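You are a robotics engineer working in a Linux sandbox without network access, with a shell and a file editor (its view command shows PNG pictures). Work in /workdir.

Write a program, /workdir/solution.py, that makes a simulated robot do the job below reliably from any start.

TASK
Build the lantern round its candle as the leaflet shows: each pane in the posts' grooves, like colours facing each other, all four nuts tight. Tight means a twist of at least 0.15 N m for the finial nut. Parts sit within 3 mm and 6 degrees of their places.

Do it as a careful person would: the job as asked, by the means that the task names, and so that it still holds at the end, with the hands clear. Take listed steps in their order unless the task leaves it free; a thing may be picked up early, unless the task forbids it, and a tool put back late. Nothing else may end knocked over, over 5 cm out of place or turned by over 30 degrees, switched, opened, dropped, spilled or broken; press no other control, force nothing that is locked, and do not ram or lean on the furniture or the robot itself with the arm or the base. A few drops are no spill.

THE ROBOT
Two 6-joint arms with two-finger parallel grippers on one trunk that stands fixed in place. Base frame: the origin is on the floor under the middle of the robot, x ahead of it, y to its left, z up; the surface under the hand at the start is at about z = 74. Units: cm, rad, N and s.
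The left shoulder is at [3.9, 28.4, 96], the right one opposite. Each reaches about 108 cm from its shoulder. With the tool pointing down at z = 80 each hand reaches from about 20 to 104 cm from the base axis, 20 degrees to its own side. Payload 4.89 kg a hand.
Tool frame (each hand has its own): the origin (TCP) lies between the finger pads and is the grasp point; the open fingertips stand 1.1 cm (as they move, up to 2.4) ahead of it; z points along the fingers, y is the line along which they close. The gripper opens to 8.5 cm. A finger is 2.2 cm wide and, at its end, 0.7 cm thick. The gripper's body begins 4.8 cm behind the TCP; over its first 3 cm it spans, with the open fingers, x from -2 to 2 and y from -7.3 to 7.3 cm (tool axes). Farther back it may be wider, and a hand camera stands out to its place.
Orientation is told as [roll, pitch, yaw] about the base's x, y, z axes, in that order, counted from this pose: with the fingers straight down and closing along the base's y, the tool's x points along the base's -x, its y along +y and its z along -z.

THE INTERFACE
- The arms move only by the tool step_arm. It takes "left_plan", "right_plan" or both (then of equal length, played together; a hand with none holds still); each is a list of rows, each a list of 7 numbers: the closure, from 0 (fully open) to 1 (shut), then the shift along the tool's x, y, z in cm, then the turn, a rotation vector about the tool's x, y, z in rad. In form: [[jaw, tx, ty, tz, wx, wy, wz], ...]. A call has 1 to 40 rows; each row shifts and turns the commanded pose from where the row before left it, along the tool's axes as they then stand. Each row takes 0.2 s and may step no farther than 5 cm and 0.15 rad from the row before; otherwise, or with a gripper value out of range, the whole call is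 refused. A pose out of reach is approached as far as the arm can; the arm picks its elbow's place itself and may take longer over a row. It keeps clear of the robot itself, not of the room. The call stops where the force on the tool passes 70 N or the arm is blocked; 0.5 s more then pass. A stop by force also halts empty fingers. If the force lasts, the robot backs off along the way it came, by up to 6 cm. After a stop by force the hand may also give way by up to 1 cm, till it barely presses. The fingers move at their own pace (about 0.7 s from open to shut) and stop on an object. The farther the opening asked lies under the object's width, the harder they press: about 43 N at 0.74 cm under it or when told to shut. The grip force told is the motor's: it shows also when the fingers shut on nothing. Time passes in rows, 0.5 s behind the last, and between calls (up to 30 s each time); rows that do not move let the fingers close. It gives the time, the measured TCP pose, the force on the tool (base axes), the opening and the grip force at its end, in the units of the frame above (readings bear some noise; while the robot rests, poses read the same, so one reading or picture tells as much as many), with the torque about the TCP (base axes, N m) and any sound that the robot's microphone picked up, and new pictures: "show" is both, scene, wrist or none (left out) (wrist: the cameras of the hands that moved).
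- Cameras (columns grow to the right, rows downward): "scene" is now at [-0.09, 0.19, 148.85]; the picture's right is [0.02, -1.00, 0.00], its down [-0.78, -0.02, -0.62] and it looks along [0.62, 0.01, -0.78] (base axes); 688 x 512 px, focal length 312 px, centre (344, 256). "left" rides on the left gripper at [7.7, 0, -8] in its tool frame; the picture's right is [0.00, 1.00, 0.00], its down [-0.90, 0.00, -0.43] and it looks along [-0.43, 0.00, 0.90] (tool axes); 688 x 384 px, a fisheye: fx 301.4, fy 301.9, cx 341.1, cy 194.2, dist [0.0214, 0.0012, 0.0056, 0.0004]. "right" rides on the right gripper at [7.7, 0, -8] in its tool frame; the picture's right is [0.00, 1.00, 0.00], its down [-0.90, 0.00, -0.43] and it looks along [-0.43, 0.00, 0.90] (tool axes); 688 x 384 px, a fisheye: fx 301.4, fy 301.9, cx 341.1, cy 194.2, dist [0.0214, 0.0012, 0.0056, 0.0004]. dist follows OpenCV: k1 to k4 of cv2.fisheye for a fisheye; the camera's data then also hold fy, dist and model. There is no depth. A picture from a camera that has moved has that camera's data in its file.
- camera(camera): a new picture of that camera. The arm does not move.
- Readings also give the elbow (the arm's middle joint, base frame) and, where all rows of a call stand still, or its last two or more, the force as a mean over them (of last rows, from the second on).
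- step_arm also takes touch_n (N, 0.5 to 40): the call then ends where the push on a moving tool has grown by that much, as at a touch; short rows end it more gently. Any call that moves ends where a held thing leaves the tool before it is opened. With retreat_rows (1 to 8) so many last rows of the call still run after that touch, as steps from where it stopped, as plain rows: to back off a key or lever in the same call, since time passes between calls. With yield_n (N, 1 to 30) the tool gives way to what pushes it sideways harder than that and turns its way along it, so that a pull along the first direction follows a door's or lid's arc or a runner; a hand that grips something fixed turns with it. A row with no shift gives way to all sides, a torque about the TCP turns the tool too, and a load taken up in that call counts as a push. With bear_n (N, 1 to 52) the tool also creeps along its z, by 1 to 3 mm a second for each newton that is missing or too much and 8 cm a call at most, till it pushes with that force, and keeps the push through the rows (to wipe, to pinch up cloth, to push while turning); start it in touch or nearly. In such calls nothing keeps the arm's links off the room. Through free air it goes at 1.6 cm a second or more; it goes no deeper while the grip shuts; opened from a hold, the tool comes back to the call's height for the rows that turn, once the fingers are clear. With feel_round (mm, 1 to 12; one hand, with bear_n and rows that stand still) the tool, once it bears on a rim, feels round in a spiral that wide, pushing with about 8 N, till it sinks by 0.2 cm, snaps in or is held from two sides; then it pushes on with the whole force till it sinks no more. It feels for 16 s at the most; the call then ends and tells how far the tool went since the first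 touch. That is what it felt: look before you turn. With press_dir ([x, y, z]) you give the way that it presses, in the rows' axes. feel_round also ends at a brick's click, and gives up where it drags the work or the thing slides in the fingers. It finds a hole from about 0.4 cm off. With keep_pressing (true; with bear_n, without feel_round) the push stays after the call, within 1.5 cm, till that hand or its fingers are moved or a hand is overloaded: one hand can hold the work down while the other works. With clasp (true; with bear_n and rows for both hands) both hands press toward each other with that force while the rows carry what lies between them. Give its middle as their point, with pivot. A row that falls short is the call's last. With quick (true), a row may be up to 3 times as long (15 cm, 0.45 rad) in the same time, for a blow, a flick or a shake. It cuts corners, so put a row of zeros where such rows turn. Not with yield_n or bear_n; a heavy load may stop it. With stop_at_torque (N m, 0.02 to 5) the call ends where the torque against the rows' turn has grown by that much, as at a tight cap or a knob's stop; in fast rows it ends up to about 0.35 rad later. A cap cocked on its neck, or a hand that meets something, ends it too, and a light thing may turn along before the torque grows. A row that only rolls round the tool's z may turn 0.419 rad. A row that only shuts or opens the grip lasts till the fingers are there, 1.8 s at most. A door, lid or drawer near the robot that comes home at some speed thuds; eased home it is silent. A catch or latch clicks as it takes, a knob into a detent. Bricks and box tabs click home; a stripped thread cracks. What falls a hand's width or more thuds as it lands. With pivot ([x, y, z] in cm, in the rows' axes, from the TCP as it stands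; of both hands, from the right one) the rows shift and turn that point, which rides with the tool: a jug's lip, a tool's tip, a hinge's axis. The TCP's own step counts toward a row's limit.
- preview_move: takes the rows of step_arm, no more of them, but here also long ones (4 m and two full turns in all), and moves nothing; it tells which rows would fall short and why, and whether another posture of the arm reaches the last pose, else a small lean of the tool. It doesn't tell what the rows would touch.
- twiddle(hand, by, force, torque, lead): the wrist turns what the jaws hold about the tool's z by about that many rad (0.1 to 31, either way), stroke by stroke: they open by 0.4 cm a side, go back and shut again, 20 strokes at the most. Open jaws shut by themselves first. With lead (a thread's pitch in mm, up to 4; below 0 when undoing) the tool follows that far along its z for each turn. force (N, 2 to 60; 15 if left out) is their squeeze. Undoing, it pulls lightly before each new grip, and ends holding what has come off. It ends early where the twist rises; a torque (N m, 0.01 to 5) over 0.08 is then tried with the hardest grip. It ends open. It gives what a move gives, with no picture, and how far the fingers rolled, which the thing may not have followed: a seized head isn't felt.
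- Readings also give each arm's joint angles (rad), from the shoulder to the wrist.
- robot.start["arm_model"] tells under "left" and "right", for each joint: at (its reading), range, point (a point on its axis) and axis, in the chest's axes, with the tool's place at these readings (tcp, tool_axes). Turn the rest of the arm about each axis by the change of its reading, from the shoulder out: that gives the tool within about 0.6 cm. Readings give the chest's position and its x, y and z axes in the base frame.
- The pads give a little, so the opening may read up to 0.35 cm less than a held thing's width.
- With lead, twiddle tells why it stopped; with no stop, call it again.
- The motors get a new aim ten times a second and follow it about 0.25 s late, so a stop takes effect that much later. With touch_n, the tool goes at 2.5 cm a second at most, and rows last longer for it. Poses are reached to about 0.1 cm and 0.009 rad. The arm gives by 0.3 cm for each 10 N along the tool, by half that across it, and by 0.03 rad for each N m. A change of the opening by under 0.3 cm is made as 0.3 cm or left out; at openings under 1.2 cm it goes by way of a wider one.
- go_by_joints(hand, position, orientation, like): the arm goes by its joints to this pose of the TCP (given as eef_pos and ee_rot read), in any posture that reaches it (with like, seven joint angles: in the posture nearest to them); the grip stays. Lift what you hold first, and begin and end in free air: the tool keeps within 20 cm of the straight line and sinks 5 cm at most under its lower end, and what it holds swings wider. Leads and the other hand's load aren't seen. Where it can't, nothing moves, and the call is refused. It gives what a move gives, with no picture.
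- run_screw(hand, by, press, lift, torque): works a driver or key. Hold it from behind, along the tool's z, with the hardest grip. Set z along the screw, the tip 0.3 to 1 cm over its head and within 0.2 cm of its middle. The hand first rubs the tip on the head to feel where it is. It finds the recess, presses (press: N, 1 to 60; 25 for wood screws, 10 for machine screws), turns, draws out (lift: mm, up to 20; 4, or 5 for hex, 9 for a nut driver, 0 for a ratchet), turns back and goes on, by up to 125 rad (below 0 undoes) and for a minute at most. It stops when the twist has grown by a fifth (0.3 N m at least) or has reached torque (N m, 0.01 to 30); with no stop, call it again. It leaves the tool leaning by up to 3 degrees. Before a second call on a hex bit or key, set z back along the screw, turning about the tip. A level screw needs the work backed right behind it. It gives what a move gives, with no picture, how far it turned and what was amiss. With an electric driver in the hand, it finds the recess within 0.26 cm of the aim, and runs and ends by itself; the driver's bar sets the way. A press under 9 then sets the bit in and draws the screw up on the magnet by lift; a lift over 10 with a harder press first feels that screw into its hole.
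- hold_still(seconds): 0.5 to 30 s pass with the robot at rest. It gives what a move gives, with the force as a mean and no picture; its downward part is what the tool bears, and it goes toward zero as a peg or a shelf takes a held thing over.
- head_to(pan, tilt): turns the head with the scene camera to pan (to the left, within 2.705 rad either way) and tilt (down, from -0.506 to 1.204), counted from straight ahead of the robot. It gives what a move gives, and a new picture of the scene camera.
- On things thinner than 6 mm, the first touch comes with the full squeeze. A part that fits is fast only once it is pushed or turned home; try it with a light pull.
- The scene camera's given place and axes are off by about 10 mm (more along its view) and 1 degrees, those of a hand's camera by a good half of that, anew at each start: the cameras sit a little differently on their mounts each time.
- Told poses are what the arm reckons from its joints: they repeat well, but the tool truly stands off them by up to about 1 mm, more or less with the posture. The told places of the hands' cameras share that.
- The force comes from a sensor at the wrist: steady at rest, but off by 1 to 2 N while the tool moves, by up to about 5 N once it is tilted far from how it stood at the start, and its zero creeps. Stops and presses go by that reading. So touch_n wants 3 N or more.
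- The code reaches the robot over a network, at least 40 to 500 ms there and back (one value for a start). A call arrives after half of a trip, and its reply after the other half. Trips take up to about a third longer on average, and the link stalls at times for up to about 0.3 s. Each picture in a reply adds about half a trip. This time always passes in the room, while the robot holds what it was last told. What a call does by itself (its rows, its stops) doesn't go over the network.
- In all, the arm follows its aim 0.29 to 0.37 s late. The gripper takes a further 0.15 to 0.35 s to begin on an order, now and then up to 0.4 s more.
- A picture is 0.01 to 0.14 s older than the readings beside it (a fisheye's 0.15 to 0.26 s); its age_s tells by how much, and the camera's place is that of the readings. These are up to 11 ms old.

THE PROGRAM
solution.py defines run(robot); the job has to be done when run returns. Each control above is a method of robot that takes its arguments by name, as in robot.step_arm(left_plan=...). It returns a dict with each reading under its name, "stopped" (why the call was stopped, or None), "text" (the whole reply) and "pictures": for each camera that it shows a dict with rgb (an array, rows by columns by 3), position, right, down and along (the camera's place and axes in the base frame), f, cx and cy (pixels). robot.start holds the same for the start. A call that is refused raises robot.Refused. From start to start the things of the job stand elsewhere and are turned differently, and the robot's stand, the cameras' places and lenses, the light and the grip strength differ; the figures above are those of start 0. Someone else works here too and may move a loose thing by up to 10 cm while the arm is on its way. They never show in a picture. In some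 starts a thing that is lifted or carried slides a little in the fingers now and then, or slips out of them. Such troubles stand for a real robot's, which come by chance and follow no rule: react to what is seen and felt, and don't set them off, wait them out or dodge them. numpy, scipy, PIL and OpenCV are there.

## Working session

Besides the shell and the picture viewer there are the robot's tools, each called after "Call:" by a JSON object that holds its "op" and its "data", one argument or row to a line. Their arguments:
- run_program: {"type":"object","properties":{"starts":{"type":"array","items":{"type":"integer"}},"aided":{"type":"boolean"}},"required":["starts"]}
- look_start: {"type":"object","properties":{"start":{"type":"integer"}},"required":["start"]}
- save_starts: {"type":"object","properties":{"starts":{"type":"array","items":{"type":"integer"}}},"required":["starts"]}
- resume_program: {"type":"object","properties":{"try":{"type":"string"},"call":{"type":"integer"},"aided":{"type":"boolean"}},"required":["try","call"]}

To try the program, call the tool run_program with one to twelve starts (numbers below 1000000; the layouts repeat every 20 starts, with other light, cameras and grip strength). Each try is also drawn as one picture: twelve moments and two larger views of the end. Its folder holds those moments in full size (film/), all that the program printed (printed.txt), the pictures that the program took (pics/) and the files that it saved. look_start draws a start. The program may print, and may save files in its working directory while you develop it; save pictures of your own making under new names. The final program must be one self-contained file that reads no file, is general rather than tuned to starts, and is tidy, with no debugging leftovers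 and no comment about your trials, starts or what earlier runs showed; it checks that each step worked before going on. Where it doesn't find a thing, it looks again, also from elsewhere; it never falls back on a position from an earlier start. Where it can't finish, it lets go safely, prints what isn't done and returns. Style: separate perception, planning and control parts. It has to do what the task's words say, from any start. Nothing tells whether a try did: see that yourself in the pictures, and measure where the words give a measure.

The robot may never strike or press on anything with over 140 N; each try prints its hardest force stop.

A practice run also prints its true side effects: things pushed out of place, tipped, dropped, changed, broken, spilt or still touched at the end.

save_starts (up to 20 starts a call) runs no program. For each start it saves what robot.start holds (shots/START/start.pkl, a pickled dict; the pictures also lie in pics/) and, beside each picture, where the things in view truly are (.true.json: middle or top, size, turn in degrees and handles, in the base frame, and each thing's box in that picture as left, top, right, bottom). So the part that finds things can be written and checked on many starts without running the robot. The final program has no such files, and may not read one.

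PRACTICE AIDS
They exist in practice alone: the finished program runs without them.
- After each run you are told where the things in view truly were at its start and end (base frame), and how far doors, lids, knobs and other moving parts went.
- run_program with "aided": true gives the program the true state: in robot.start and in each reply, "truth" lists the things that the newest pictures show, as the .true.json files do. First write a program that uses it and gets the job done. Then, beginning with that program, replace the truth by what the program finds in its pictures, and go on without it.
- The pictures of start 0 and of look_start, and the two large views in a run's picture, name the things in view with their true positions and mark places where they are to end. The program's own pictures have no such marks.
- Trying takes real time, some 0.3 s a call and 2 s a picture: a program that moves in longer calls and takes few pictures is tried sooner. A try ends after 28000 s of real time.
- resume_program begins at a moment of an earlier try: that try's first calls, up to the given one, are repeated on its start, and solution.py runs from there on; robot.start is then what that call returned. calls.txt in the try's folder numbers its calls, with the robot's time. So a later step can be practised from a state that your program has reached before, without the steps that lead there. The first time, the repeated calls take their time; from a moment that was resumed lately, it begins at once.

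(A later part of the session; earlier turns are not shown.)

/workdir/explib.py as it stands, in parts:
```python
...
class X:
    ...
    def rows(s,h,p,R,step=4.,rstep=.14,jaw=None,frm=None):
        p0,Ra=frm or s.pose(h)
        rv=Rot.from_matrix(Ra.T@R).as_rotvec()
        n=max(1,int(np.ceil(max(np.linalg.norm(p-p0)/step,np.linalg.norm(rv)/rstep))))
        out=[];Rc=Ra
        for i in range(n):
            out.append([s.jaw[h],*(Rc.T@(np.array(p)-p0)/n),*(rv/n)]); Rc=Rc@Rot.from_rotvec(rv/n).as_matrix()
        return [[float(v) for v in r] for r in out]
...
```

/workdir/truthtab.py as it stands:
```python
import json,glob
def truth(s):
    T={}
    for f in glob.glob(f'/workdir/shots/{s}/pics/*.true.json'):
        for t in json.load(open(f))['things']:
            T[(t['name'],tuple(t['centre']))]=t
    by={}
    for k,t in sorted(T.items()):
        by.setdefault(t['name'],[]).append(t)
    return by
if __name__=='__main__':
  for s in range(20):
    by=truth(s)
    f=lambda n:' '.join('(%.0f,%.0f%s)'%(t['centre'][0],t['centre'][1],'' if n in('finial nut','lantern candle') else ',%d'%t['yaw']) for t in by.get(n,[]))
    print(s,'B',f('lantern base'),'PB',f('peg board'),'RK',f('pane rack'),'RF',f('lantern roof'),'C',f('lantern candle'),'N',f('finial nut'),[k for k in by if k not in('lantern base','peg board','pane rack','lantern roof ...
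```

```bash
cd /workdir; head -58 runs/004_start4/printed.txt | cut -c1-400
```

```text
go right [ 55 -40 104] err [-0.03  0.02  0.02] [0. 0. 0.] F [-0.1, 0.4, -0.5] M [-0.06, -0.01, -0.01] w 8.51 0.0 t 1.7
go left [66.   2.5 96. ] err [-0.06 -0.07 -0.04] [ 0.002  0.002 -0.002] F [-0.4, 0.2, -0.4] M [-0.03, -0.05, 0.01] w 8.51 0.1 t 3.7
hold 4.8 [65.99, 2.42, 95.98] [0.0, 0.0, -0.002] [0.396, 0.576, 0.0, 1.292, 1.868, 1.571, 0.394] [-0.3, 0.6, -0.8]
hold 6.0 [65.98, 2.42, 95.98] [0.0, 0.0, -0.002] [0.396, 0.576, 0.0, 1.292, 1.868, 1.571, 0.394] [-0.3, 0.6, -0.8]
hold 7.1 [65.98, 2.42, 95.98] [0.0, 0.0, -0.002] [0.396, 0.576, 0.0, 1.292, 1.868, 1.571, 0.394] [-0.6, 0.6, -0.5]
zero 8.1 [65.98, 2.42, 95.98] [0.0, 0.0, -0.002] [0.396, 0.576, 0.0, 1.292, 1.868, 1.571, 0.394] [-0.5, 0.4, -0.6]
zero 9.1 [65.98, 2.42, 95.98] [0.0, 0.0, -0.002] [0.396, 0.576, 0.0, 1.292, 1.868, 1.571, 0.394] [-0.7, 0.5, -0.5]
zero 10.1 [65.98, 2.42, 95.98] [0.0, 0.0, -0.002] [0.396, 0.576, 0.0, 1.292, 1.868, 1.571, 0.394] [-0.4, 0.4, -0.6]
x.02 11.1 [65.98, 2.42, 95.98] [0.0, 0.0, -0.002] [0.396, 0.576, 0.0, 1.292, 1.868, 1.571, 0.394] [-0.5, 0.5, -0.7]
x.02 12.1 [65.98, 2.42, 95.98] [0.0, 0.0, -0.002] [0.396, 0.576, 0.0, 1.292, 1.868, 1.571, 0.394] [-0.7, 0.4, -0.4]
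x.02 13.1 [65.98, 2.42, 95.98] [0.0, 0.0, -0.002] [0.396, 0.576, 0.0, 1.292, 1.868, 1.571, 0.394] [-0.6, 0.5, -0.4]
x.02 14.1 [65.98, 2.42, 95.98] [0.0, 0.0, -0.002] [0.396, 0.576, 0.0, 1.292, 1.868, 1.571, 0.394] [-0.6, 0.5, -0.3]
x.02 15.2 [65.88, 2.41, 95.99] [0.0, 0.0, 0.0] [0.396, 0.574, 0.0, 1.295, 1.869, 1.571, 0.394] [0.0, 0.6, 0.1]
x.02 16.2 [65.89, 2.41, 95.99] [0.0, 0.0, 0.0] [0.396, 0.574, 0.0, 1.295, 1.869, 1.571, 0.394] [-0.4, 0.6, -0.4]
x-.02 17.2 [65.89, 2.41, 95.99] [0.0, 0.0, 0.0] [0.396, 0.574, 0.0, 1.295, 1.869, 1.571, 0.394] [-0.7, 0.3, -0.4]
x-.02 18.2 [65.88, 2.41, 95.99] [0.0, 0.0, 0.0] [0.396, 0.574, 0.0, 1.295, 1.869, 1.571, 0.394] [-0.5, 0.3, -0.2]
x-.02 19.2 [65.89, 2.41, 95.99] [0.0, 0.0, 0.0] [0.396, 0.574, 0.0, 1.295, 1.869, 1.571, 0.394] [-0.1, -0.1, -0.4]
x-.02 20.2 [66.01, 2.42, 95.98] [0.0, 0.0, 0.0] [0.396, 0.576, 0.0, 1.292, 1.868, 1.571, 0.394] [0.0, 0.1, -0.3]
x-.02 21.2 [66.01, 2.42, 95.98] [0.0, 0.0, 0.0] [0.396, 0.576, 0.0, 1.292, 1.868, 1.571, 0.394] [-0.2, 0.2, -0.1]
x-.02 22.2 [66.01, 2.42, 95.98] [0.0, 0.0, 0.0] [0.396, 0.576, 0.0, 1.292, 1.868, 1.571, 0.394] [-0.1, 0.1, 0.1]
y.05 23.2 [66.0, 2.52, 95.98] [0.0, 0.0, 0.0] [0.394, 0.574, 0.0, 1.293, 1.869, 1.571, 0.393] [0.0, -0.2, 0.0]
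y.05 24.3 [66.0, 2.52, 95.98] [0.0, 0.0, 0.0] [0.394, 0.574, 0.0, 1.293, 1.868, 1.571, 0.393] [-0.1, 0.3, -0.4]
y.05 25.3 [66.01, 2.63, 95.98] [0.0, 0.0, 0.0] [0.393, 0.572, 0.0, 1.297, 1.869, 1.571, 0.393] [-0.1, -0.4, -0.2]
y.05 26.3 [66.01, 2.62, 95.98] [0.0, 0.0, 0.0] [0.393, 0.572, 0.0, 1.295, 1.869, 1.571, 0.393] [0.4, -0.4, -0.1]
y-.05 27.3 [66.01, 2.62, 95.98] [0.0, 0.0, 0.0] [0.393, 0.572, 0.0, 1.295, 1.869, 1.571, 0.393] [-0.2, -0.3, -0.1]
y-.05 28.3 [66.01, 2.62, 95.98] [0.0, 0.0, 0.0] [0.393, 0.572, 0.0, 1.295, 1.869, 1.571, 0.393] [-0.2, -0.6, -0.1]
y-.05 29.3 [66.0, 2.51, 95.98] [0.0, 0.0, -0.002] [0.394, 0.574, 0.0, 1.293, 1.868, 1.571, 0.393] [-0.1, 0.4, -0.4]
y-.05 30.3 [66.0, 2.51, 95.98] [0.0, 0.0, 0.0] [0.394, 0.574, 0.0, 1.293, 1.868, 1.571, 0.393] [0.2, -0.1, -0.4]
wx.002 31.3 [66.0, 2.51, 95.98] [0.0, 0.0, 0.0] [0.394, 0.574, 0.0, 1.293, 1.868, 1.571, 0.393] [0.2, -0.1, -0.1]
wx.002 32.4 [65.99, 2.45, 95.98] [0.0, 0.0, -0.002] [0.394, 0.576, 0.0, 1.292, 1.868, 1.571, 0.394] [0.1, 0.4, -0.1]
wx.002 33.4 [66.0, 2.47, 95.99] [-0.009, 0.0, 0.0] [0.393, 0.572, 0.0, 1.297, 1.873, 1.562, 0.391] [0.4, 0.3, 0.2]
wx.002 34.4 [66.0, 2.47, 95.99] [-0.009, 0.0, 0.0] [0.393, 0.572, 0.0, 1.297, 1.873, 1.562, 0.391] [-0.4, 0.3, 0.1]
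wx-.002 35.4 [66.0, 2.47, 95.99] [-0.009, 0.0, 0.0] [0.393, 0.572, 0.0, 1.297, 1.873, 1.562, 0.391] [0.3, 0.3, 0.3]
wx-.002 36.4 [66.0, 2.47, 95.99] [-0.009, 0.0, 0.0] [0.393, 0.572, 0.0, 1.297, 1.873, 1.562, 0.391] [0.3, 0.5, 0.4]
wx-.002 37.4 [66.0, 2.46, 96.0] [0.0, 0.0, 0.0] [0.394, 0.576, 0.0, 1.293, 1.868, 1.571, 0.394] [0.0, 0.2, 0.4]
wx-.002 38.4 [66.0, 2.46, 95.99] [0.0, 0.0, 0.0] [0.394, 0.576, 0.0, 1.292, 1.868, 1.571, 0.394] [-0.2, 0.3, 0.3]
y2 39.4 [66.01, 4.49, 95.97] [-0.002, 0.0, -0.002] [0.368, 0.55, 0.0, 1.335, 1.885, 1.569, 0.367] [-0.5, -0.5, 0.2]
hold 40.5 [66.01, 4.46, 95.97] [0.0, 0.0, 0.0] [0.368, 0.55, 0.0, 1.333, 1.883, 1.571, 0.368] [-0.5, -0.6, -0.3]
hold 42.2 [66.01, 4.46, 95.97] [0.0, 0.0, 0.0] [0.368, 0.55, 0.0, 1.333, 1.883, 1.571, 0.368] [-0.4, -0.7, -0.1]
y-2 43.2 [66.02, 2.48, 95.99] [0.0, 0.0, 0.0] [0.394, 0.576, 0.0, 1.292, 1.868, 1.571, 0.394] [0.0, -0.3, 0.1]
hold 44.3 [66.02, 2.45, 95.99] [0.0, 0.0, -0.002] [0.394, 0.576, 0.0, 1.292, 1.868, 1.571, 0.394] [0.2, -0.2, 0.0]
hold 45.9 [66.02, 2.45, 95.99] [0.0, 0.0, -0.002] [0.394, 0.576, 0.0, 1.292, 1.868, 1.571, 0.394] [0.0, 0.4, 0.1]
y2 46.9 [65.99, 4.41, 95.99] [-0.002, 0.0, -0.002] [0.368, 0.55, 0.0, 1.333, 1.883, 1.569, 0.368] [-0.4, -0.6, 0.0]
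hold 48.0 [66.0, 4.4, 95.99] [0.0, 0.0, -0.002] [0.37, 0.55, 0.0, 1.333, 1.883, 1.571, 0.368] [-0.5, -0.5, -0.1]
hold 49.6 [66.0, 4.4, 95.99] [0.0, 0.0, -0.002] [0.37, 0.55, 0.0, 1.333, 1.883, 1.571, 0.368] [-0.2, -0.6, -0.2]
y-2 50.6 [65.97, 2.45, 95.98] [0.0, 0.0, 0.0] [0.396, 0.574, 0.0, 1.293, 1.868, 1.571, 0.394] [-0.3, 0.2, -0.1]
hold 51.7 [65.98, 2.43, 95.99] [0.0, 0.0, -0.002] [0.396, 0.576, 0.0, 1.293, 1.868, 1.571, 0.394] [0.0, 0.5, -0.1]
hold 53.4 [65.98, 2.43, 95.99] [0.0, 0.0, -0.002] [0.396, 0.576, 0.0, 1.293, 1.868, 1.571, 0.394] [-0.3, 0.5, -0.3]
y2 54.4 [65.97, 4.45, 95.96] [-0.002, 0.0, -0.002] [0.368, 0.55, 0.0, 1.335, 1.885, 1.569, 0.367] [-1.2, -0.7, -0.2]
hold 55.5 [65.97, 4.43, 95.96] [0.0, 0.0, -0.002] [0.368, 0.55, 0.0, 1.333, 1.883, 1.571, 0.368] [-1.0, -0.9, -0.2]
hold 57.1 [65.98, 4.44, 95.96] [0.0, 0.0, -0.002] [0.368, 0.55, 0.0, 1.335, 1.883, 1.571, 0.368] [-0.9, -1.1, -0.1]
y-2 58.1 [65.99, 2.51, 95.99] [0.0, 0.0, 0.0] [0.394, 0.574, 0.0, 1.293, 1.868, 1.571, 0.394] [-0.5, -0.4, -0.3]
hold 59.2 [65.99, 2.51, 95.99] [0.0, 0.0, 0.0] [0.394, 0.574, 0.0, 1.293, 1.868, 1.571, 0.394] [-0.5, -0.3, -0.2]
hold 60.8 [65.99, 2.51, 95.99] [0.0, 0.0, 0.0] [0.394, 0.574, 0.0, 1.293, 1.868, 1.571, 0.394] [-0.5, 0.3, -0.1]
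{'stopped': None, 'text': 'left hand would fall short: row 1 (row 1: joint 3 at its end (1 is at the shoulder); short by 30.1 cm and 0.0 rad; no clear posture reaches the last pose from here)', 'left hand would fall short': 'row 1 (row 1: joint 3 at its end (1 is at the shoulder); short by 30.1 cm and 0.0 rad; no clear posture reaches the last pose from here)', 'pictures': {}}
{'stopped': None, 'text': 'every row is in reach', 'every row is in reach': '', 'pictures': {}}
go left [66.   2.5 94. ] err [0.03 0.   0.04] [0. 0. 0.] F [-0.7, -0.6, 0.2] M [0.08, -0.12, 0.0] w 8.51 0.0 t 62.1
go left [66.   2.5 94. ] err [ 0.01 -0.01 -0.06] [-0.001  0.001 -0.002] F [-0.7, -0.4, 0.3] M [0.06, -0.1, 0.0] w 8.51 0.1 t 65.4
```

```bash
cd /workdir; cat > vw.py <<'E'
import pickle,cv2,numpy as np
def load(r): 
    import glob
    return pickle.load(open(glob.glob(f'/workdir/runs/{r:03d}_*/shots.pkl')[0],'rb'))
def z(im,x0,y0,w,h,f,g=.6):
    a=im[y0:y0+h,x0:x0+w,::-1]
    a=(255*(a/255.)**g).astype(np.uint8)
    return cv2.resize(a,None,fx=f,fy=f,interpolation=cv2.INTER_CUBIC)
def grid(ims,n,name='a'):
    ims=list(ims)
    H=max(i.shape[0] for i in ims);W=max(i.shape[1] for i in ims)
    ims=[cv2.copyMakeBorder(i,0,H-i.shape[0],0,W-i.shape[1],0) for i in ims]
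    while len(ims)%n: ims.append(np.zeros_like(ims[0]))
    cv2.imwrite(f'/workdir/v/{name}.png',np.vstack([np.hstack(ims[i:i+n]) for i in range(0,len(ims),n)]))
E
python3 -c "
from vw import *
S=load(4)
print(len(S))
grid([z(S[i]['pic']['rgb'],120,30,450,354,1.4,.8) for i in (17,18,17+13,17+14)],2)
"
```

```text
34
```

View /workdir/v/a.png

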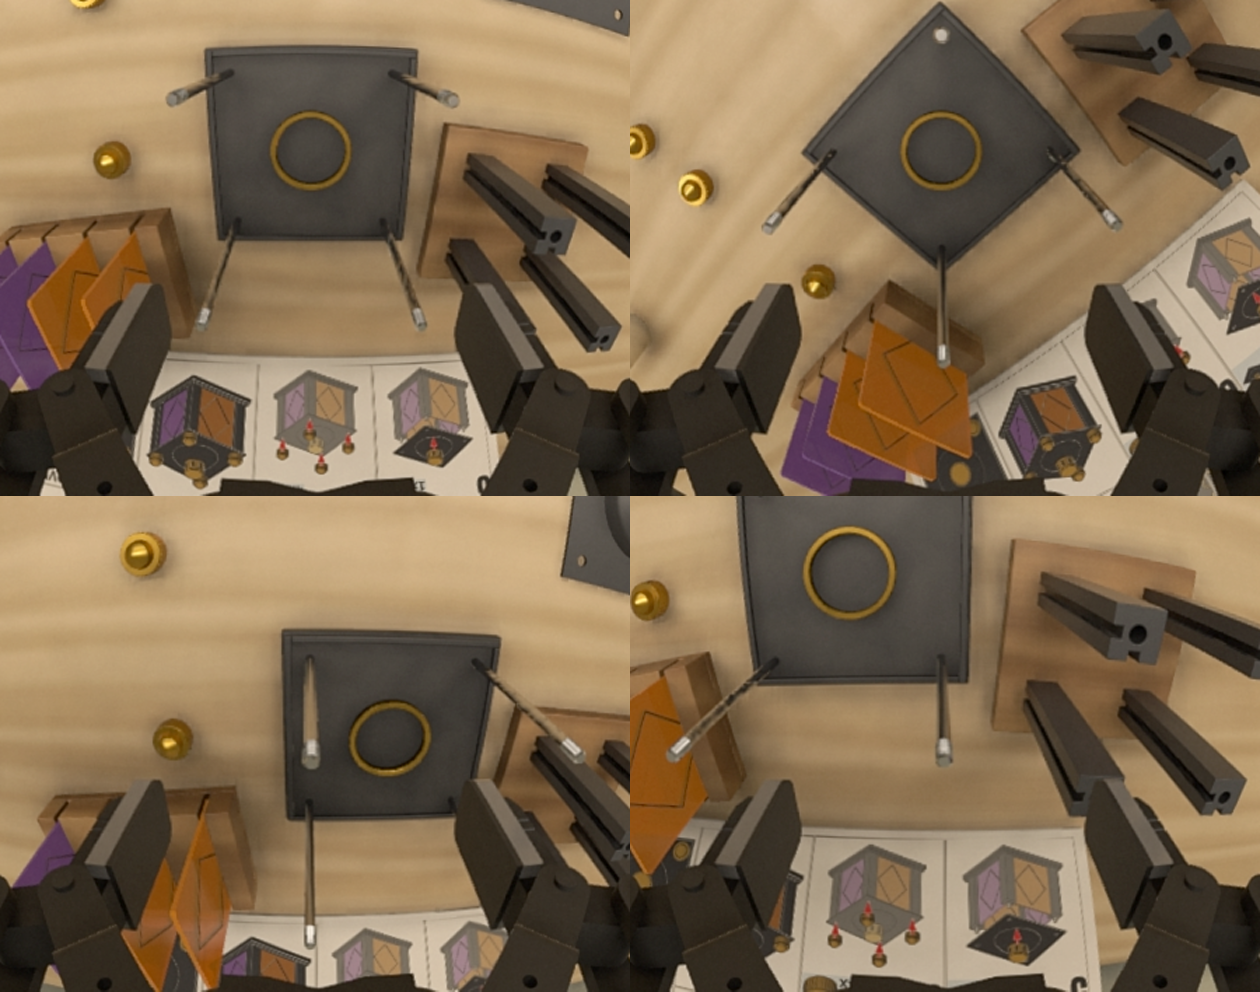

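```bash
cd /workdir; cat > pc.py <<'E'
import numpy as np, cv2
from scipy.spatial.transform import Rotation as Rot
from scipy.ndimage import gaussian_filter1d
def rotvec(v): return cv2.Rodrigues(np.asarray(v,float))[0]
def rz(a):
    c,s=np.cos(a),np.sin(a); return np.array([[c,-s,0],[s,c,0],[0,0,1.]])
class View:
    def __init__(s,pic,mount=np.zeros(6)):
        s.pic=pic; s.rgb=pic['rgb'].astype(np.float32)
        A=np.column_stack([pic['right'],pic['down'],pic['along']]).astype(float)
        u,_,vt=np.linalg.svd(A); s.A0=u@vt; s.p0=np.array(pic['position'],float)
        s.f=np.array([pic['f'],pic.get('fy',pic['f'])]); s.c=np.array([pic['cx'],pic['cy']])
        s.k=pic.get('dist'); s.set(mount)
    def set(s,m):
        s.p=s.p0+s.A0@m[:3]; s.A=s.A0@rotvec(m[3:]); return s
    def project(s,P):
        Q=(np.asarray(P,float)-s.p)@s.A
        if s.k is None: return Q[...,:2]/Q[...,2:]*s.f+s.c
        r=np.maximum(np.hypot(Q[...,0],Q[...,1]),1e-9); t=np.arctan2(r,Q[...,2]); t2=t*t; k=s.k
        d=t*(1+t2*(k[0]+t2*(k[1]+t2*(k[2]+t2*k[3]))))
        return Q[...,:2]*(d/r)[...,None]*s.f+s.c
    def ray(s,uv):
        q=(np.asarray(uv,float)-s.c)/s.f
        if s.k is None: D=np.concatenate([q,np.ones_like(q[...,:1])],-1)
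        else:
            d=np.maximum(np.linalg.norm(q,axis=-1),1e-9); t=d.copy(); k=s.k
            for _ in range(6):
                t2=t*t; t=d/(1+t2*(k[0]+t2*(k[1]+t2*(k[2]+t2*k[3]))))
            D=np.concatenate([q*(np.sin(t)/d)[...,None],np.cos(t)[...,None]],-1)
        return D@s.A.T
    def onz(s,uv,z):
        D=s.ray(uv); return s.p+D*((z-s.p[2])/D[...,2])[...,None]
def sample(img,uv):
    uv=np.asarray(uv,np.float32); sh=uv.shape[:-1]
    m=uv.reshape(sh[0],-1,2)
    o=cv2.remap(img,m[...,0].copy(),m[...,1].copy(),cv2.INTER_CUBIC,borderMode=cv2.BORDER_REPLICATE)
    return o.reshape(sh+img.shape[2:])
def find_edges(img,uv,n,reach,along=1.5):
    """img falls along n (inside bright -> outside dark)"""
    s=np.arange(-reach-2,reach+2.01,.25); t=np.stack([-n[:,1],n[:,0]],1)
    pts=uv[:,None,None]+s[None,:,None,None]*n[:,None,None]+np.array([-along,0,along])[None,None,:,None]*t[:,None,None]
    prof=sample(img,pts).mean(2)
    g=-gaussian_filter1d(prof,2.8,axis=1,order=1,mode='nearest')*4
    w=np.exp(-.5*(s/(reach+.5))**2)*(abs(s)<=reach)
    peak=np.zeros_like(g,bool); peak[:,1:-1]=(g[:,1:-1]>=g[:,:-2])&(g[:,1:-1]>g[:,2:])
    sc=g*w*peak
    i=np.clip(sc.argmax(1),2,len(s)-3); r=np.arange(len(uv))
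    a,b,c=g[r,i-2],g[r,i],g[r,i+2]
    off=s[i]+.5*np.clip(.5*(a-c)/np.minimum(a-2*b+c,-1e-6),-1,1)
    return off,np.where(sc[r,i]>0,b,0)
def solve(fun,x,scale,iters=6,c=.5,prior=None):
    x=np.array(x,float)
    for _ in range(iters):
        r=fun(x); J=np.stack([(fun(x+np.eye(len(x))[i]*1e-4)-r)/1e-4 for i in range(len(x))],1)
        w=1/(1+(r/c)**2)
        H=J.T@(J*w[:,None]); g=J.T@(w*r)
        if prior is not None:
            H=H+np.diag(1/np.asarray(scale)**2)*.09; g=g+(x-prior)/np.asarray(scale)**2*.09
        x=x-np.linalg.solve(H,g)
    return x,fun(x),np.sqrt(np.diag(np.linalg.inv(H)))*.3
def line(a,b,n,m=.06):
    t=np.linspace(m,1-m,n)[:,None]; return np.array(a)*(1-t)+np.array(b)*t
def circ(r,z,n,a0=0,a1=2*np.pi):
    a=a0+(a1-a0)*(np.arange(n)+.5)/n; d=np.stack([np.cos(a),np.sin(a),0*a],1)
    return d*r+[0,0,z],d
def normals(v,P,T,O):
    uv=v.project(P); t=v.project(P+.01*T)-uv; t/=np.linalg.norm(t,axis=1,keepdims=True)
    n=np.stack([-t[:,1],t[:,0]],1); o=v.project(P+.01*O)-uv
    return uv,n*np.sign((n*o).sum(1))[:,None]
def draw(v,uvs,box,f,g=.7):
    x0,y0,w,h=box
    a=(255*(v.pic['rgb'][y0:y0+h,x0:x0+w,::-1]/255.)**g).astype(np.uint8)
    a=cv2.resize(a,None,fx=f,fy=f,interpolation=cv2.INTER_CUBIC)
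    for uv,col in uvs:
        for p in np.asarray(uv).reshape(-1,2):
            q=((p-[x0,y0]+.5)*f-.5)
            if np.isfinite(q).all() and abs(q).max()<1e4: cv2.circle(a,(int(round(q[0])),int(round(q[1]))),1,col,-1)
    return a
E
cat > cal1.py <<'E'
from pc import *; from vw import *
import sys
S=load(4)
np.set_printoptions(precision=4,suppress=True,linewidth=150)
def model(x,cams):
    # x: bx,by,yaw,ztop,ri,ro,zr,half
    out=[]
    for cam in cams:
        P=[];T=[];O=[];K=[]
        for k in range(4):
            R=rz(k*np.pi/2); h=x[7]
            if (cam-[66,2.5,0])@R[:,0]>6.9+.3: continue
            p=line([h,-h,x[3]],[h,h,x[3]],24)@R.T
            P.append(p);T.append(np.tile(R[:,1],(24,1)));O.append(np.tile(R[:,0],(24,1)));K+=[0]*24
        for r,sg in((x[4],-1),(x[5],1)):
            p,d=circ(r,x[6],48); _,d0=circ(1,0,48)
            keep=((cam-[66,2.5,0]-d0*2.5)*d0*sg).sum(1)<0
            P.append(p[keep]);T.append(np.cross([0,0,1],d)[keep]);O.append(d[keep]*sg);K+=[1]*keep.sum()
        R=rz(x[2])
        out.append((np.vstack(P)@R.T+[x[0],x[1],0],np.vstack(T)@R.T,np.vstack(O)@R.T,np.array(K)))
    return out
res={}
for h in('left','right'):
    V=[View(s['pic']) for s in S if s['hand']==h]
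    cams=[v.p.copy() for v in V]
    x=np.r_[66,2.5,0,75.3,2.35,2.7,75.6,6.9,np.zeros(6),0]
    x0=x.copy(); sc=np.r_[1,1,.1,1,.5,.5,1,.001,[1]*3,[.03]*3,.5]
    for reach in(14,8,4,2,1.5,1.5):
        M=model(x,cams); meas=[]
        for v,(P,T,O,K) in zip(V,M):
            v.set(x[8:14]); uv,n=normals(v,P,T,O)
            o0,s0=find_edges(-v.rgb[...,0],uv,n,reach); o1,s1=find_edges(v.rgb[...,0],uv,n,reach)
            o=np.where(K==0,o0,o1); st=np.where(K==0,s0,s1)
            ok=(st>8)&(uv[:,1]>4)&(uv[:,1]<380)
            meas.append((uv+o[:,None]*n,n,ok))
        def fun(x):
            return np.concatenate([(((v.set(x[8:14]).project(P)-m)*n).sum(1)+x[14]*(2*K-1))[ok] for v,(P,T,O,K),(m,n,ok) in zip(V,model(x,cams),meas)])
        x,r,sd=solve(fun,x,sc,4,max(.3,reach/4),x0)
    print(h,x,'\n',sd,len(r),np.median(abs(r)))
    res[h]=x
    for v,(P,T,O,K),(m,n,ok),s in zip(V,model(x,cams),meas,[s for s in S if s['hand']==h]):
        v.set(x[8:14])
        f=lambda d:(((v.project(P+d)-m)*n).sum(1)+x[14]*(2*K-1))[ok]
        d,r,_=solve(f,np.zeros(3),None,4,.3)
        print('  ',s['name'],s['read'][h+'_eef_pos'],s['read'][h+'_ee_rot'],d.round(3),np.median(abs(r)).round(3))
pickle.dump(res,open('cal4.pkl','wb'))
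E
time python3 cal1.py
```

```text
left [66.0272  2.5058 -0.     75.1693  2.3156  2.6094 75.908   6.8999 -0.3065  0.0289  0.6571  0.0063  0.0014 -0.0122  0.3824] 
 [0.0013 0.0012 0.0004 0.0102 0.0029 0.0033 0.0097 0.001  0.0091 0.0124 0.0086 0.0004 0.0003 0.0002 0.027 ] 2127 0.1439558693295554
   yaw [66.02, 2.5, 94.03] [0.0, 0.0, 0.0] [-0.021 -0.005 -0.007] 0.118
   yaw [66.01, 2.49, 93.94] [-0.002, 0.0, -0.802] [ 0.007 -0.    -0.033] 0.091
   yaw [66.02, 2.49, 93.95] [-0.002, 0.0, -1.566] [0.002 0.006 0.026] 0.103
   yaw [66.02, 2.5, 94.04] [0.002, 0.0, -2.302] [0.002 0.003 0.002] 0.16
   yaw [66.03, 2.46, 94.05] [0.003, -0.005, 0.799] [-0.01   0.003 -0.018] 0.085
   yaw [65.99, 2.53, 94.01] [0.0, 0.002, 1.569] [-0.012  0.01   0.01 ] 0.086
   yaw [65.99, 2.44, 93.98] [0.002, 0.002, 2.304] [ 0.013  0.007 -0.014] 0.151
   shift [71.98, 2.46, 94.04] [0.009, -0.005, 0.002] [ 0.005 -0.005 -0.017] 0.084
   shift [66.01, 8.53, 93.95] [-0.003, 0.002, -0.007] [0.006 0.012 0.029] 0.112
   shift [66.04, -3.5, 94.03] [-0.002, 0.002, 0.002] [-0.005 -0.005  0.028] 0.11
   shift [60.02, 2.5, 93.96] [0.003, -0.002, 0.0] [ 0.018 -0.017 -0.001] 0.219
   shift [65.98, 2.49, 102.05] [-0.007, -0.002, 0.0] [-0.022 -0.009 -0.015] 0.109
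   shift [66.02, 2.57, 90.98] [0.002, 0.005, 0.0] [ 0.005  0.003 -0.021] 0.16
   shift [60.78, -2.65, 91.0] [0.002, -0.003, 0.0] [-0.002 -0.015  0.051] 0.188
   shift [71.15, 7.68, 90.99] [0.0, -0.001, 0.0] [ 0.002 -0.003 -0.016] 0.131
   tilt [69.61, 2.52, 93.47] [0.0, 0.447, -0.002] [0.002 0.01  0.006] 0.083
   tilt [58.82, 2.49, 91.97] [-0.002, -0.347, 0.005] [ 0.044 -0.004 -0.044] 0.212
right [65.9592  2.4248  0.0004 75.0775  2.3219  2.6178 75.8663  6.9002 -0.1887  0.8145 -0.2668 -0.001   0.006  -0.0027  0.0575] 
 [0.0013 0.0013 0.0004 0.0109 0.003  0.0034 0.0103 0.001  0.01   0.013  0.0092 0.0004 0.0003 0.0003 0.0269] 2131 0.1235449278409988
   yaw [66.01, 2.48, 94.03] [0.0, 0.0, 0.0] [ 0.014 -0.008 -0.002] 0.088
   yaw [65.98, 2.46, 93.96] [-0.002, 0.0, -0.798] [ 0.008  0.013 -0.029] 0.053
   yaw [66.02, 2.54, 93.96] [-0.002, -0.002, -1.569] [-0.01  -0.001  0.052] 0.081
   yaw [66.01, 2.47, 94.04] [0.005, 0.003, -2.301] [-0.008  0.004 -0.006] 0.072
   yaw [66.02, 2.48, 94.07] [0.007, -0.002, 0.794] [-0.003 -0.009 -0.018] 0.057
   yaw [66.02, 2.49, 94.01] [0.0, 0.002, 1.571] [ 0.014 -0.001  0.001] 0.086
   yaw [66.02, 2.49, 94.01] [0.0, 0.002, 2.297] [-0.012 -0.009 -0.014] 0.093
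   shift [72.0, 2.48, 94.02] [0.0, 0.0, 0.0] [ 0.003 -0.005 -0.029] 0.059
   shift [66.03, 8.5, 93.97] [-0.001, 0.0, 0.0] [-0.009  0.001 -0.012] 0.059
   shift [65.97, -3.49, 94.01] [0.0, 0.0, 0.0] [-0.038 -0.006  0.038] 0.075
   shift [60.03, 2.51, 94.04] [0.0, 0.0, 0.0] [0.016 0.017 0.003] 0.139
   shift [66.02, 2.46, 101.96] [0.0, 0.0, 0.0] [-0.003 -0.008 -0.034] 0.07
   shift [65.92, 2.55, 91.07] [0.0, 0.0, 0.0] [0.007 0.002 0.027] 0.15
   shift [60.78, -2.67, 90.99] [0.0, 0.0, 0.0] [-0.032 -0.009  0.083] 0.117
   shift [71.23, 7.62, 90.96] [0.0, 0.0, 0.0] [ 0.007  0.02  -0.001] 0.076
   tilt [69.65, 2.58, 93.42] [0.002, 0.449, 0.002] [ 0.006 -0.01   0.009] 0.088
   tilt [58.79, 2.51, 92.08] [-0.005, -0.346, 0.0] [ 0.04  -0.01  -0.012] 0.147
real	0m5.245s
user	0m5.054s
sys	0m0.251s
```

```bash
cd /workdir; cat > m1.py <<'E'
from pc import *; from vw import *
S=load(4); C=pickle.load(open('cal4.pkl','rb'))
x=C['right']; ims=[]
for i,(sx,sy) in((30,(-1,-1)),(31,(1,1)),(18,(-1,1)),(17,(-1,1)),(33,(-1,-1)),(30,(1,-1))):
    v=View(S[i]['pic'],x[8:14]); c=np.array([x[0]+sx*5.2,x[1]+sy*5.2,0])
    u=v.project(c+[0,0,87]).astype(int)
    ims.append(draw(v,[(v.project(circ(.3,87.4,16)[0]+c),(0,0,255)),(v.project(circ(.3,86.3,16)[0]+c),(255,0,0)),(v.project(c+[0,0,75]),(0,255,0))],(u[0]-20,u[1]-25,40,45),10))
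grid(ims,3)
E
python3 m1.py
```

```text
(no output)
```

View /workdir/v/a.png

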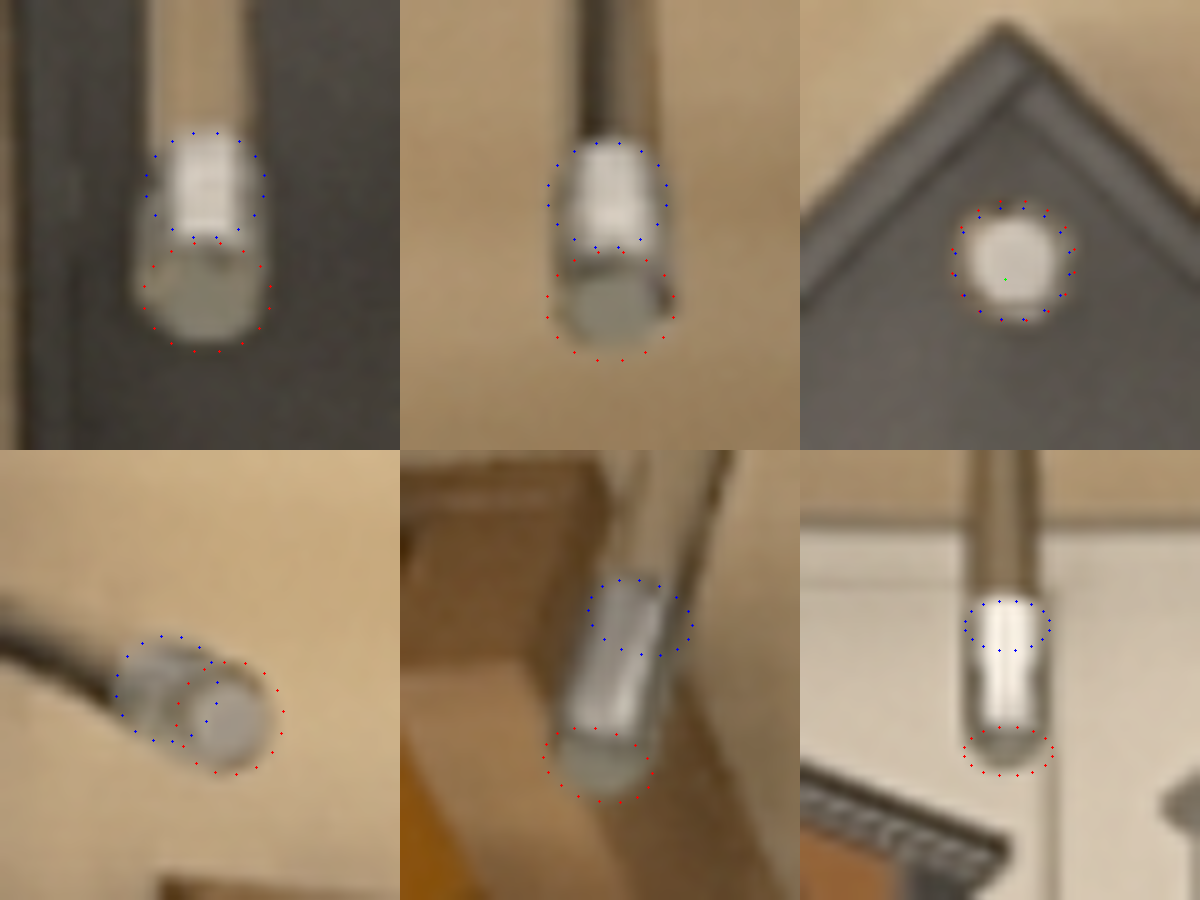

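```bash
cd /workdir; cat > m2.py <<'E'
from pc import *; from vw import *
S=load(3); C=pickle.load(open('cal4.pkl','rb'))
def ortho(i,c,z,half,yaw=0,ppc=100,g=.6):
    v=View(S[i]['pic'],C[S[i]['hand']][8:14])
    n=int(2*half*ppc); a=(np.arange(n)+.5)/ppc-half
    X,Y=np.meshgrid(-a,-a,indexing='ij'); P=np.stack([X,Y,0*X],-1)@rz(np.radians(yaw)).T+[c[0],c[1],z]
    im=sample(v.rgb,v.project(P))[...,::-1]
    im=(255*(np.clip(im,0,255)/255)**g).astype(np.uint8).copy()
    st=.2 if half<2 else 1
    for k in np.arange(-int(half/st),int(half/st)+1)*st:
        for l in np.arange(-int(half/st),int(half/st)+1)*st:
            cv2.circle(im,(int((k+half)*ppc),int((l+half)*ppc)),1,(0,0,255) if abs(k-round(k))+abs(l-round(l))<.01 else (255,0,0),-1)
    return im
grid([ortho(5,(67.37,20.9),86.4,1.5,-4,150),ortho(6,(66.9,14.35),86.4,1.5,-4,150),ortho(8,(48.8,20.9),74.3,7.5,-4,30),
 ortho(8,(48.8+5.2*(.9976+.07),20.9+5.2*(.9976-.07)),74.3,1.5,-4,150),ortho(10,(47.75,-13.15),75.2,1.5,0,150),ortho(11,(55.6,-33.1),79.8,3,0,75)],3)
E
python3 m2.py
```

```text
(no output)
```

View /workdir/v/a.png

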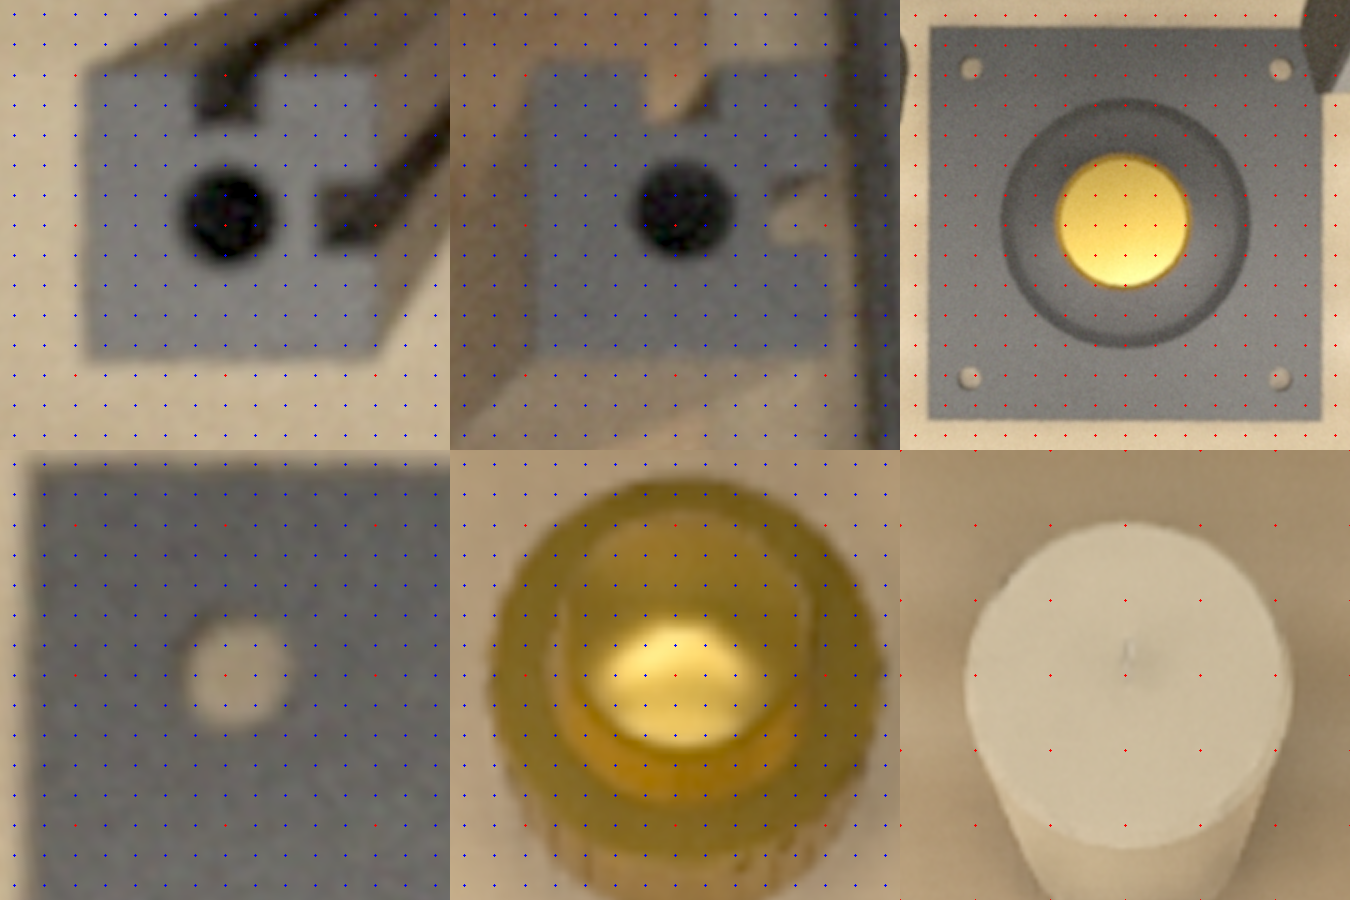

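```bash
cd /workdir; cat > m3.py <<'E'
from pc import *; from vw import *
from truthtab import truth
# nominal mount
S=load(4); L=[]
for s in S:
    h=s['hand'];r=s['read'];R=Rot.from_euler('xyz',r[h+'_ee_rot']).as_matrix()@np.diag([-1,1,-1.])
    v=View(s['pic']); L.append(np.r_[R.T@(v.p0-r[h+'_eef_pos']),R.T@v.A0[:,2]])
print(np.mean(L,0).round(4),np.std(L,0).round(4))
ims=[]
for s in range(20):
    d=pickle.load(open(f'shots/{s}/start.pkl','rb')); v=View(d['pictures']['scene'])
    xs=np.arange(120,25,-.25); ys=np.arange(55,-55,-.25)
    X,Y=np.meshgrid(xs,ys,indexing='ij')
    im=sample(v.rgb,v.project(np.stack([X,Y,0*X+75],-1)))
    g=((im[...,0]<90)&(im[...,2]>.7*im[...,0])).astype(np.float32)
    k=np.ones((55,55),np.float32); r=cv2.filter2D(g,-1,k)*((abs(Y)<20)&(X>60)&(X<82))
    i=np.unravel_index(r.argmax(),r.shape); b=(X[i],Y[i])
    im=sample(v.rgb,v.project(np.stack([X,Y,0*X+74],-1)))
    w=((im[...,2]>.74*im[...,0])&(im[...,0]>120)).astype(np.uint8); w=cv2.morphologyEx(w,cv2.MORPH_OPEN,np.ones((3,9)))
    w[X<b[0]+15]=0; rows=np.where(w[:,abs(ys-b[1])<20].mean(1)>.4)[0]
    print(s,np.round(b,1),'leaflet x',xs[rows.max()]-b[0] if len(rows) else None, 'dL',np.hypot(b[0]+5.2-6,b[1]-5.2-42).round(1),'dR',np.hypot(b[0]+5.2-6,b[1]+5.2+42).round(1))
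    if s in(0,5,7,13,9,15): ims.append(np.clip(im,0,255).astype(np.uint8)[...,::-1])
grid(ims,3)
E
python3 m3.py
```

```text
[ 7.7274 -0.0129 -8.     -0.4306  0.      0.9025] [0.0757 0.0436 0.0197 0.0006 0.0007 0.0003]
0 [68.5 -3. ] leaflet x 19.75 dL 84.3 dR 80.9
1 [75.  -2.8] leaflet x 19.25 dL 89.4 dR 86.5
2 [70.5 14. ] leaflet x 20.0 dL 77.2 dR 92.8
3 [76.5 -3. ] leaflet x 19.5 dL 90.8 dR 87.7
4 [65.5  4.5] leaflet x 19.25 dL 77.5 dR 82.8
5 [76.8 -2.2] leaflet x 20.5 dL 90.6 dR 88.3
6 [63.2  4.5] leaflet x 18.75 dL 75.7 dR 81.1
7 [77.  13.8] leaflet x 20.5 dL 83.2 dR 97.6
8 [ 80.5 -12.8] leaflet x None dL 99.7 dR 86.8
9 [71.8  5.8] leaflet x 19.25 dL 82.2 dR 88.5
10 [64.8 -2. ] leaflet x 19.5 dL 80.7 dR 78.3
11 [67. -1.] leaflet x 21.25 dL 81.9 dR 80.7
12 [68.2 -0.8] leaflet x 20.75 dL 82.8 dR 81.9
13 [65.2 18.8] leaflet x None dL 70.5 dR 92.2
14 [65.2 -1.8] leaflet x 19.25 dL 80.9 dR 78.9
15 [72. 10.] leaflet x 19.0 dL 80.3 dR 91.3
16 [71.   2.8] leaflet x 20.25 dL 83.1 dR 86.2
17 [68.5  7.5] leaflet x 19.75 dL 78.5 dR 87.0
18 [75.8  7.5] leaflet x 20.25 dL 84.8 dR 92.8
19 [70.   8.8] leaflet x 19.5 dL 79.2 dR 89.0
```

View /workdir/v/a.png

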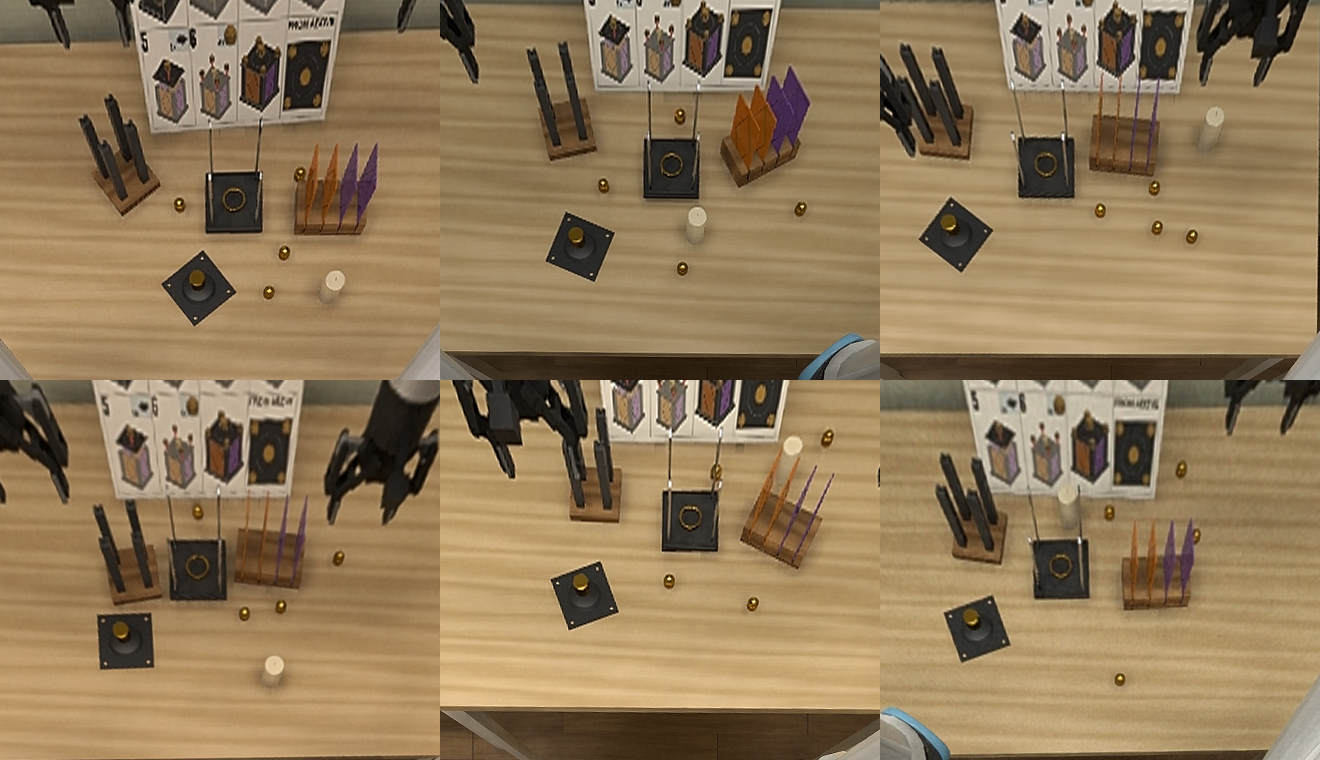

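```bash
cd /workdir; cat > m3.py <<'E'
from pc import *; from vw import *
np.set_printoptions(precision=3,suppress=True,linewidth=150)
S=load(4); L=[]
for s in S[::3]:
    h=s['hand'];r=s['read'];R=Rot.from_euler('xyz',r[h+'_ee_rot']).as_matrix()@np.diag([-1,1,-1.])
    v=View(s['pic']); print(h,r[h+'_ee_rot'],np.r_[R.T@(v.p0-r[h+'_eef_pos']),R.T@v.A0[:,2],R.T@v.A0[:,0]])
for s in range(0,20,4):
  r=pickle.load(open(f'shots/{s}/start.pkl','rb'))
  for h in('left','right'):
    R=Rot.from_euler('xyz',r[h+'_ee_rot']).as_matrix()@np.diag([-1,1,-1.])
    v=View(r['pictures'][h]); print(s,h,np.r_[R.T@(v.p0-r[h+'_eef_pos']),R.T@v.A0[:,2]])
E
python3 m3.py
```

```text
left [0.0, 0.0, 0.0] [ 7.67   0.    -8.    -0.43  -0.     0.903 -0.001  1.    -0.   ]
left [0.002, 0.0, -2.302] [ 7.696  0.044 -8.02  -0.43  -0.001  0.903 -0.001  1.     0.   ]
left [0.002, 0.002, 2.304] [ 7.716 -0.061 -8.005 -0.431 -0.001  0.902 -0.001  1.     0.001]
left [-0.002, 0.002, 0.002] [ 7.636  0.039 -7.995 -0.43  -0.001  0.903 -0.002  1.    -0.   ]
left [0.002, 0.005, 0.0] [ 7.65   0.016 -7.972 -0.431  0.001  0.902 -0.001  1.    -0.001]
left [0.0, 0.447, -0.002] [ 7.676 -0.007 -7.986 -0.432  0.     0.902 -0.     1.    -0.001]
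right [-0.002, 0.0, -0.798] [ 7.757 -0.05  -8.    -0.431  0.001  0.902 -0.     1.    -0.001]
right [0.007, -0.002, 0.794] [ 7.834  0.011 -8.026 -0.43  -0.     0.903 -0.001  1.    -0.   ]
right [0.0, 0.0, 0.0] [ 7.82  -0.07  -7.97  -0.431  0.     0.903 -0.002  1.    -0.001]
right [0.0, 0.0, 0.0] [ 7.82  -0.04  -7.98  -0.431  0.001  0.902 -0.002  1.    -0.001]
right [0.0, 0.0, 0.0] [ 7.82  -0.06  -8.    -0.431  0.     0.903 -0.002  1.    -0.001]
right [-0.005, -0.346, 0.0] [ 7.796 -0.05  -8.008 -0.431 -0.001  0.902 -0.001  1.     0.   ]
0 left [ 7.67  -0.02  -8.01  -0.43   0.     0.903]
0 right [ 7.73   0.07  -8.04  -0.431  0.001  0.902]
4 left [ 7.64   0.02  -8.01  -0.43  -0.001  0.903]
4 right [ 7.84  -0.03  -8.    -0.43  -0.     0.903]
8 left [ 7.64  -0.04  -7.99  -0.43  -0.001  0.903]
8 right [ 7.79   0.03  -8.04  -0.431 -0.001  0.902]
12 left [ 7.69  -0.037 -7.99  -0.43  -0.     0.903]
12 right [ 7.7    0.06  -8.05  -0.429 -0.001  0.903]
16 left [ 7.746  0.    -8.005 -0.431  0.001  0.902]
16 right [ 7.634  0.04  -8.005 -0.43   0.001  0.903]
```

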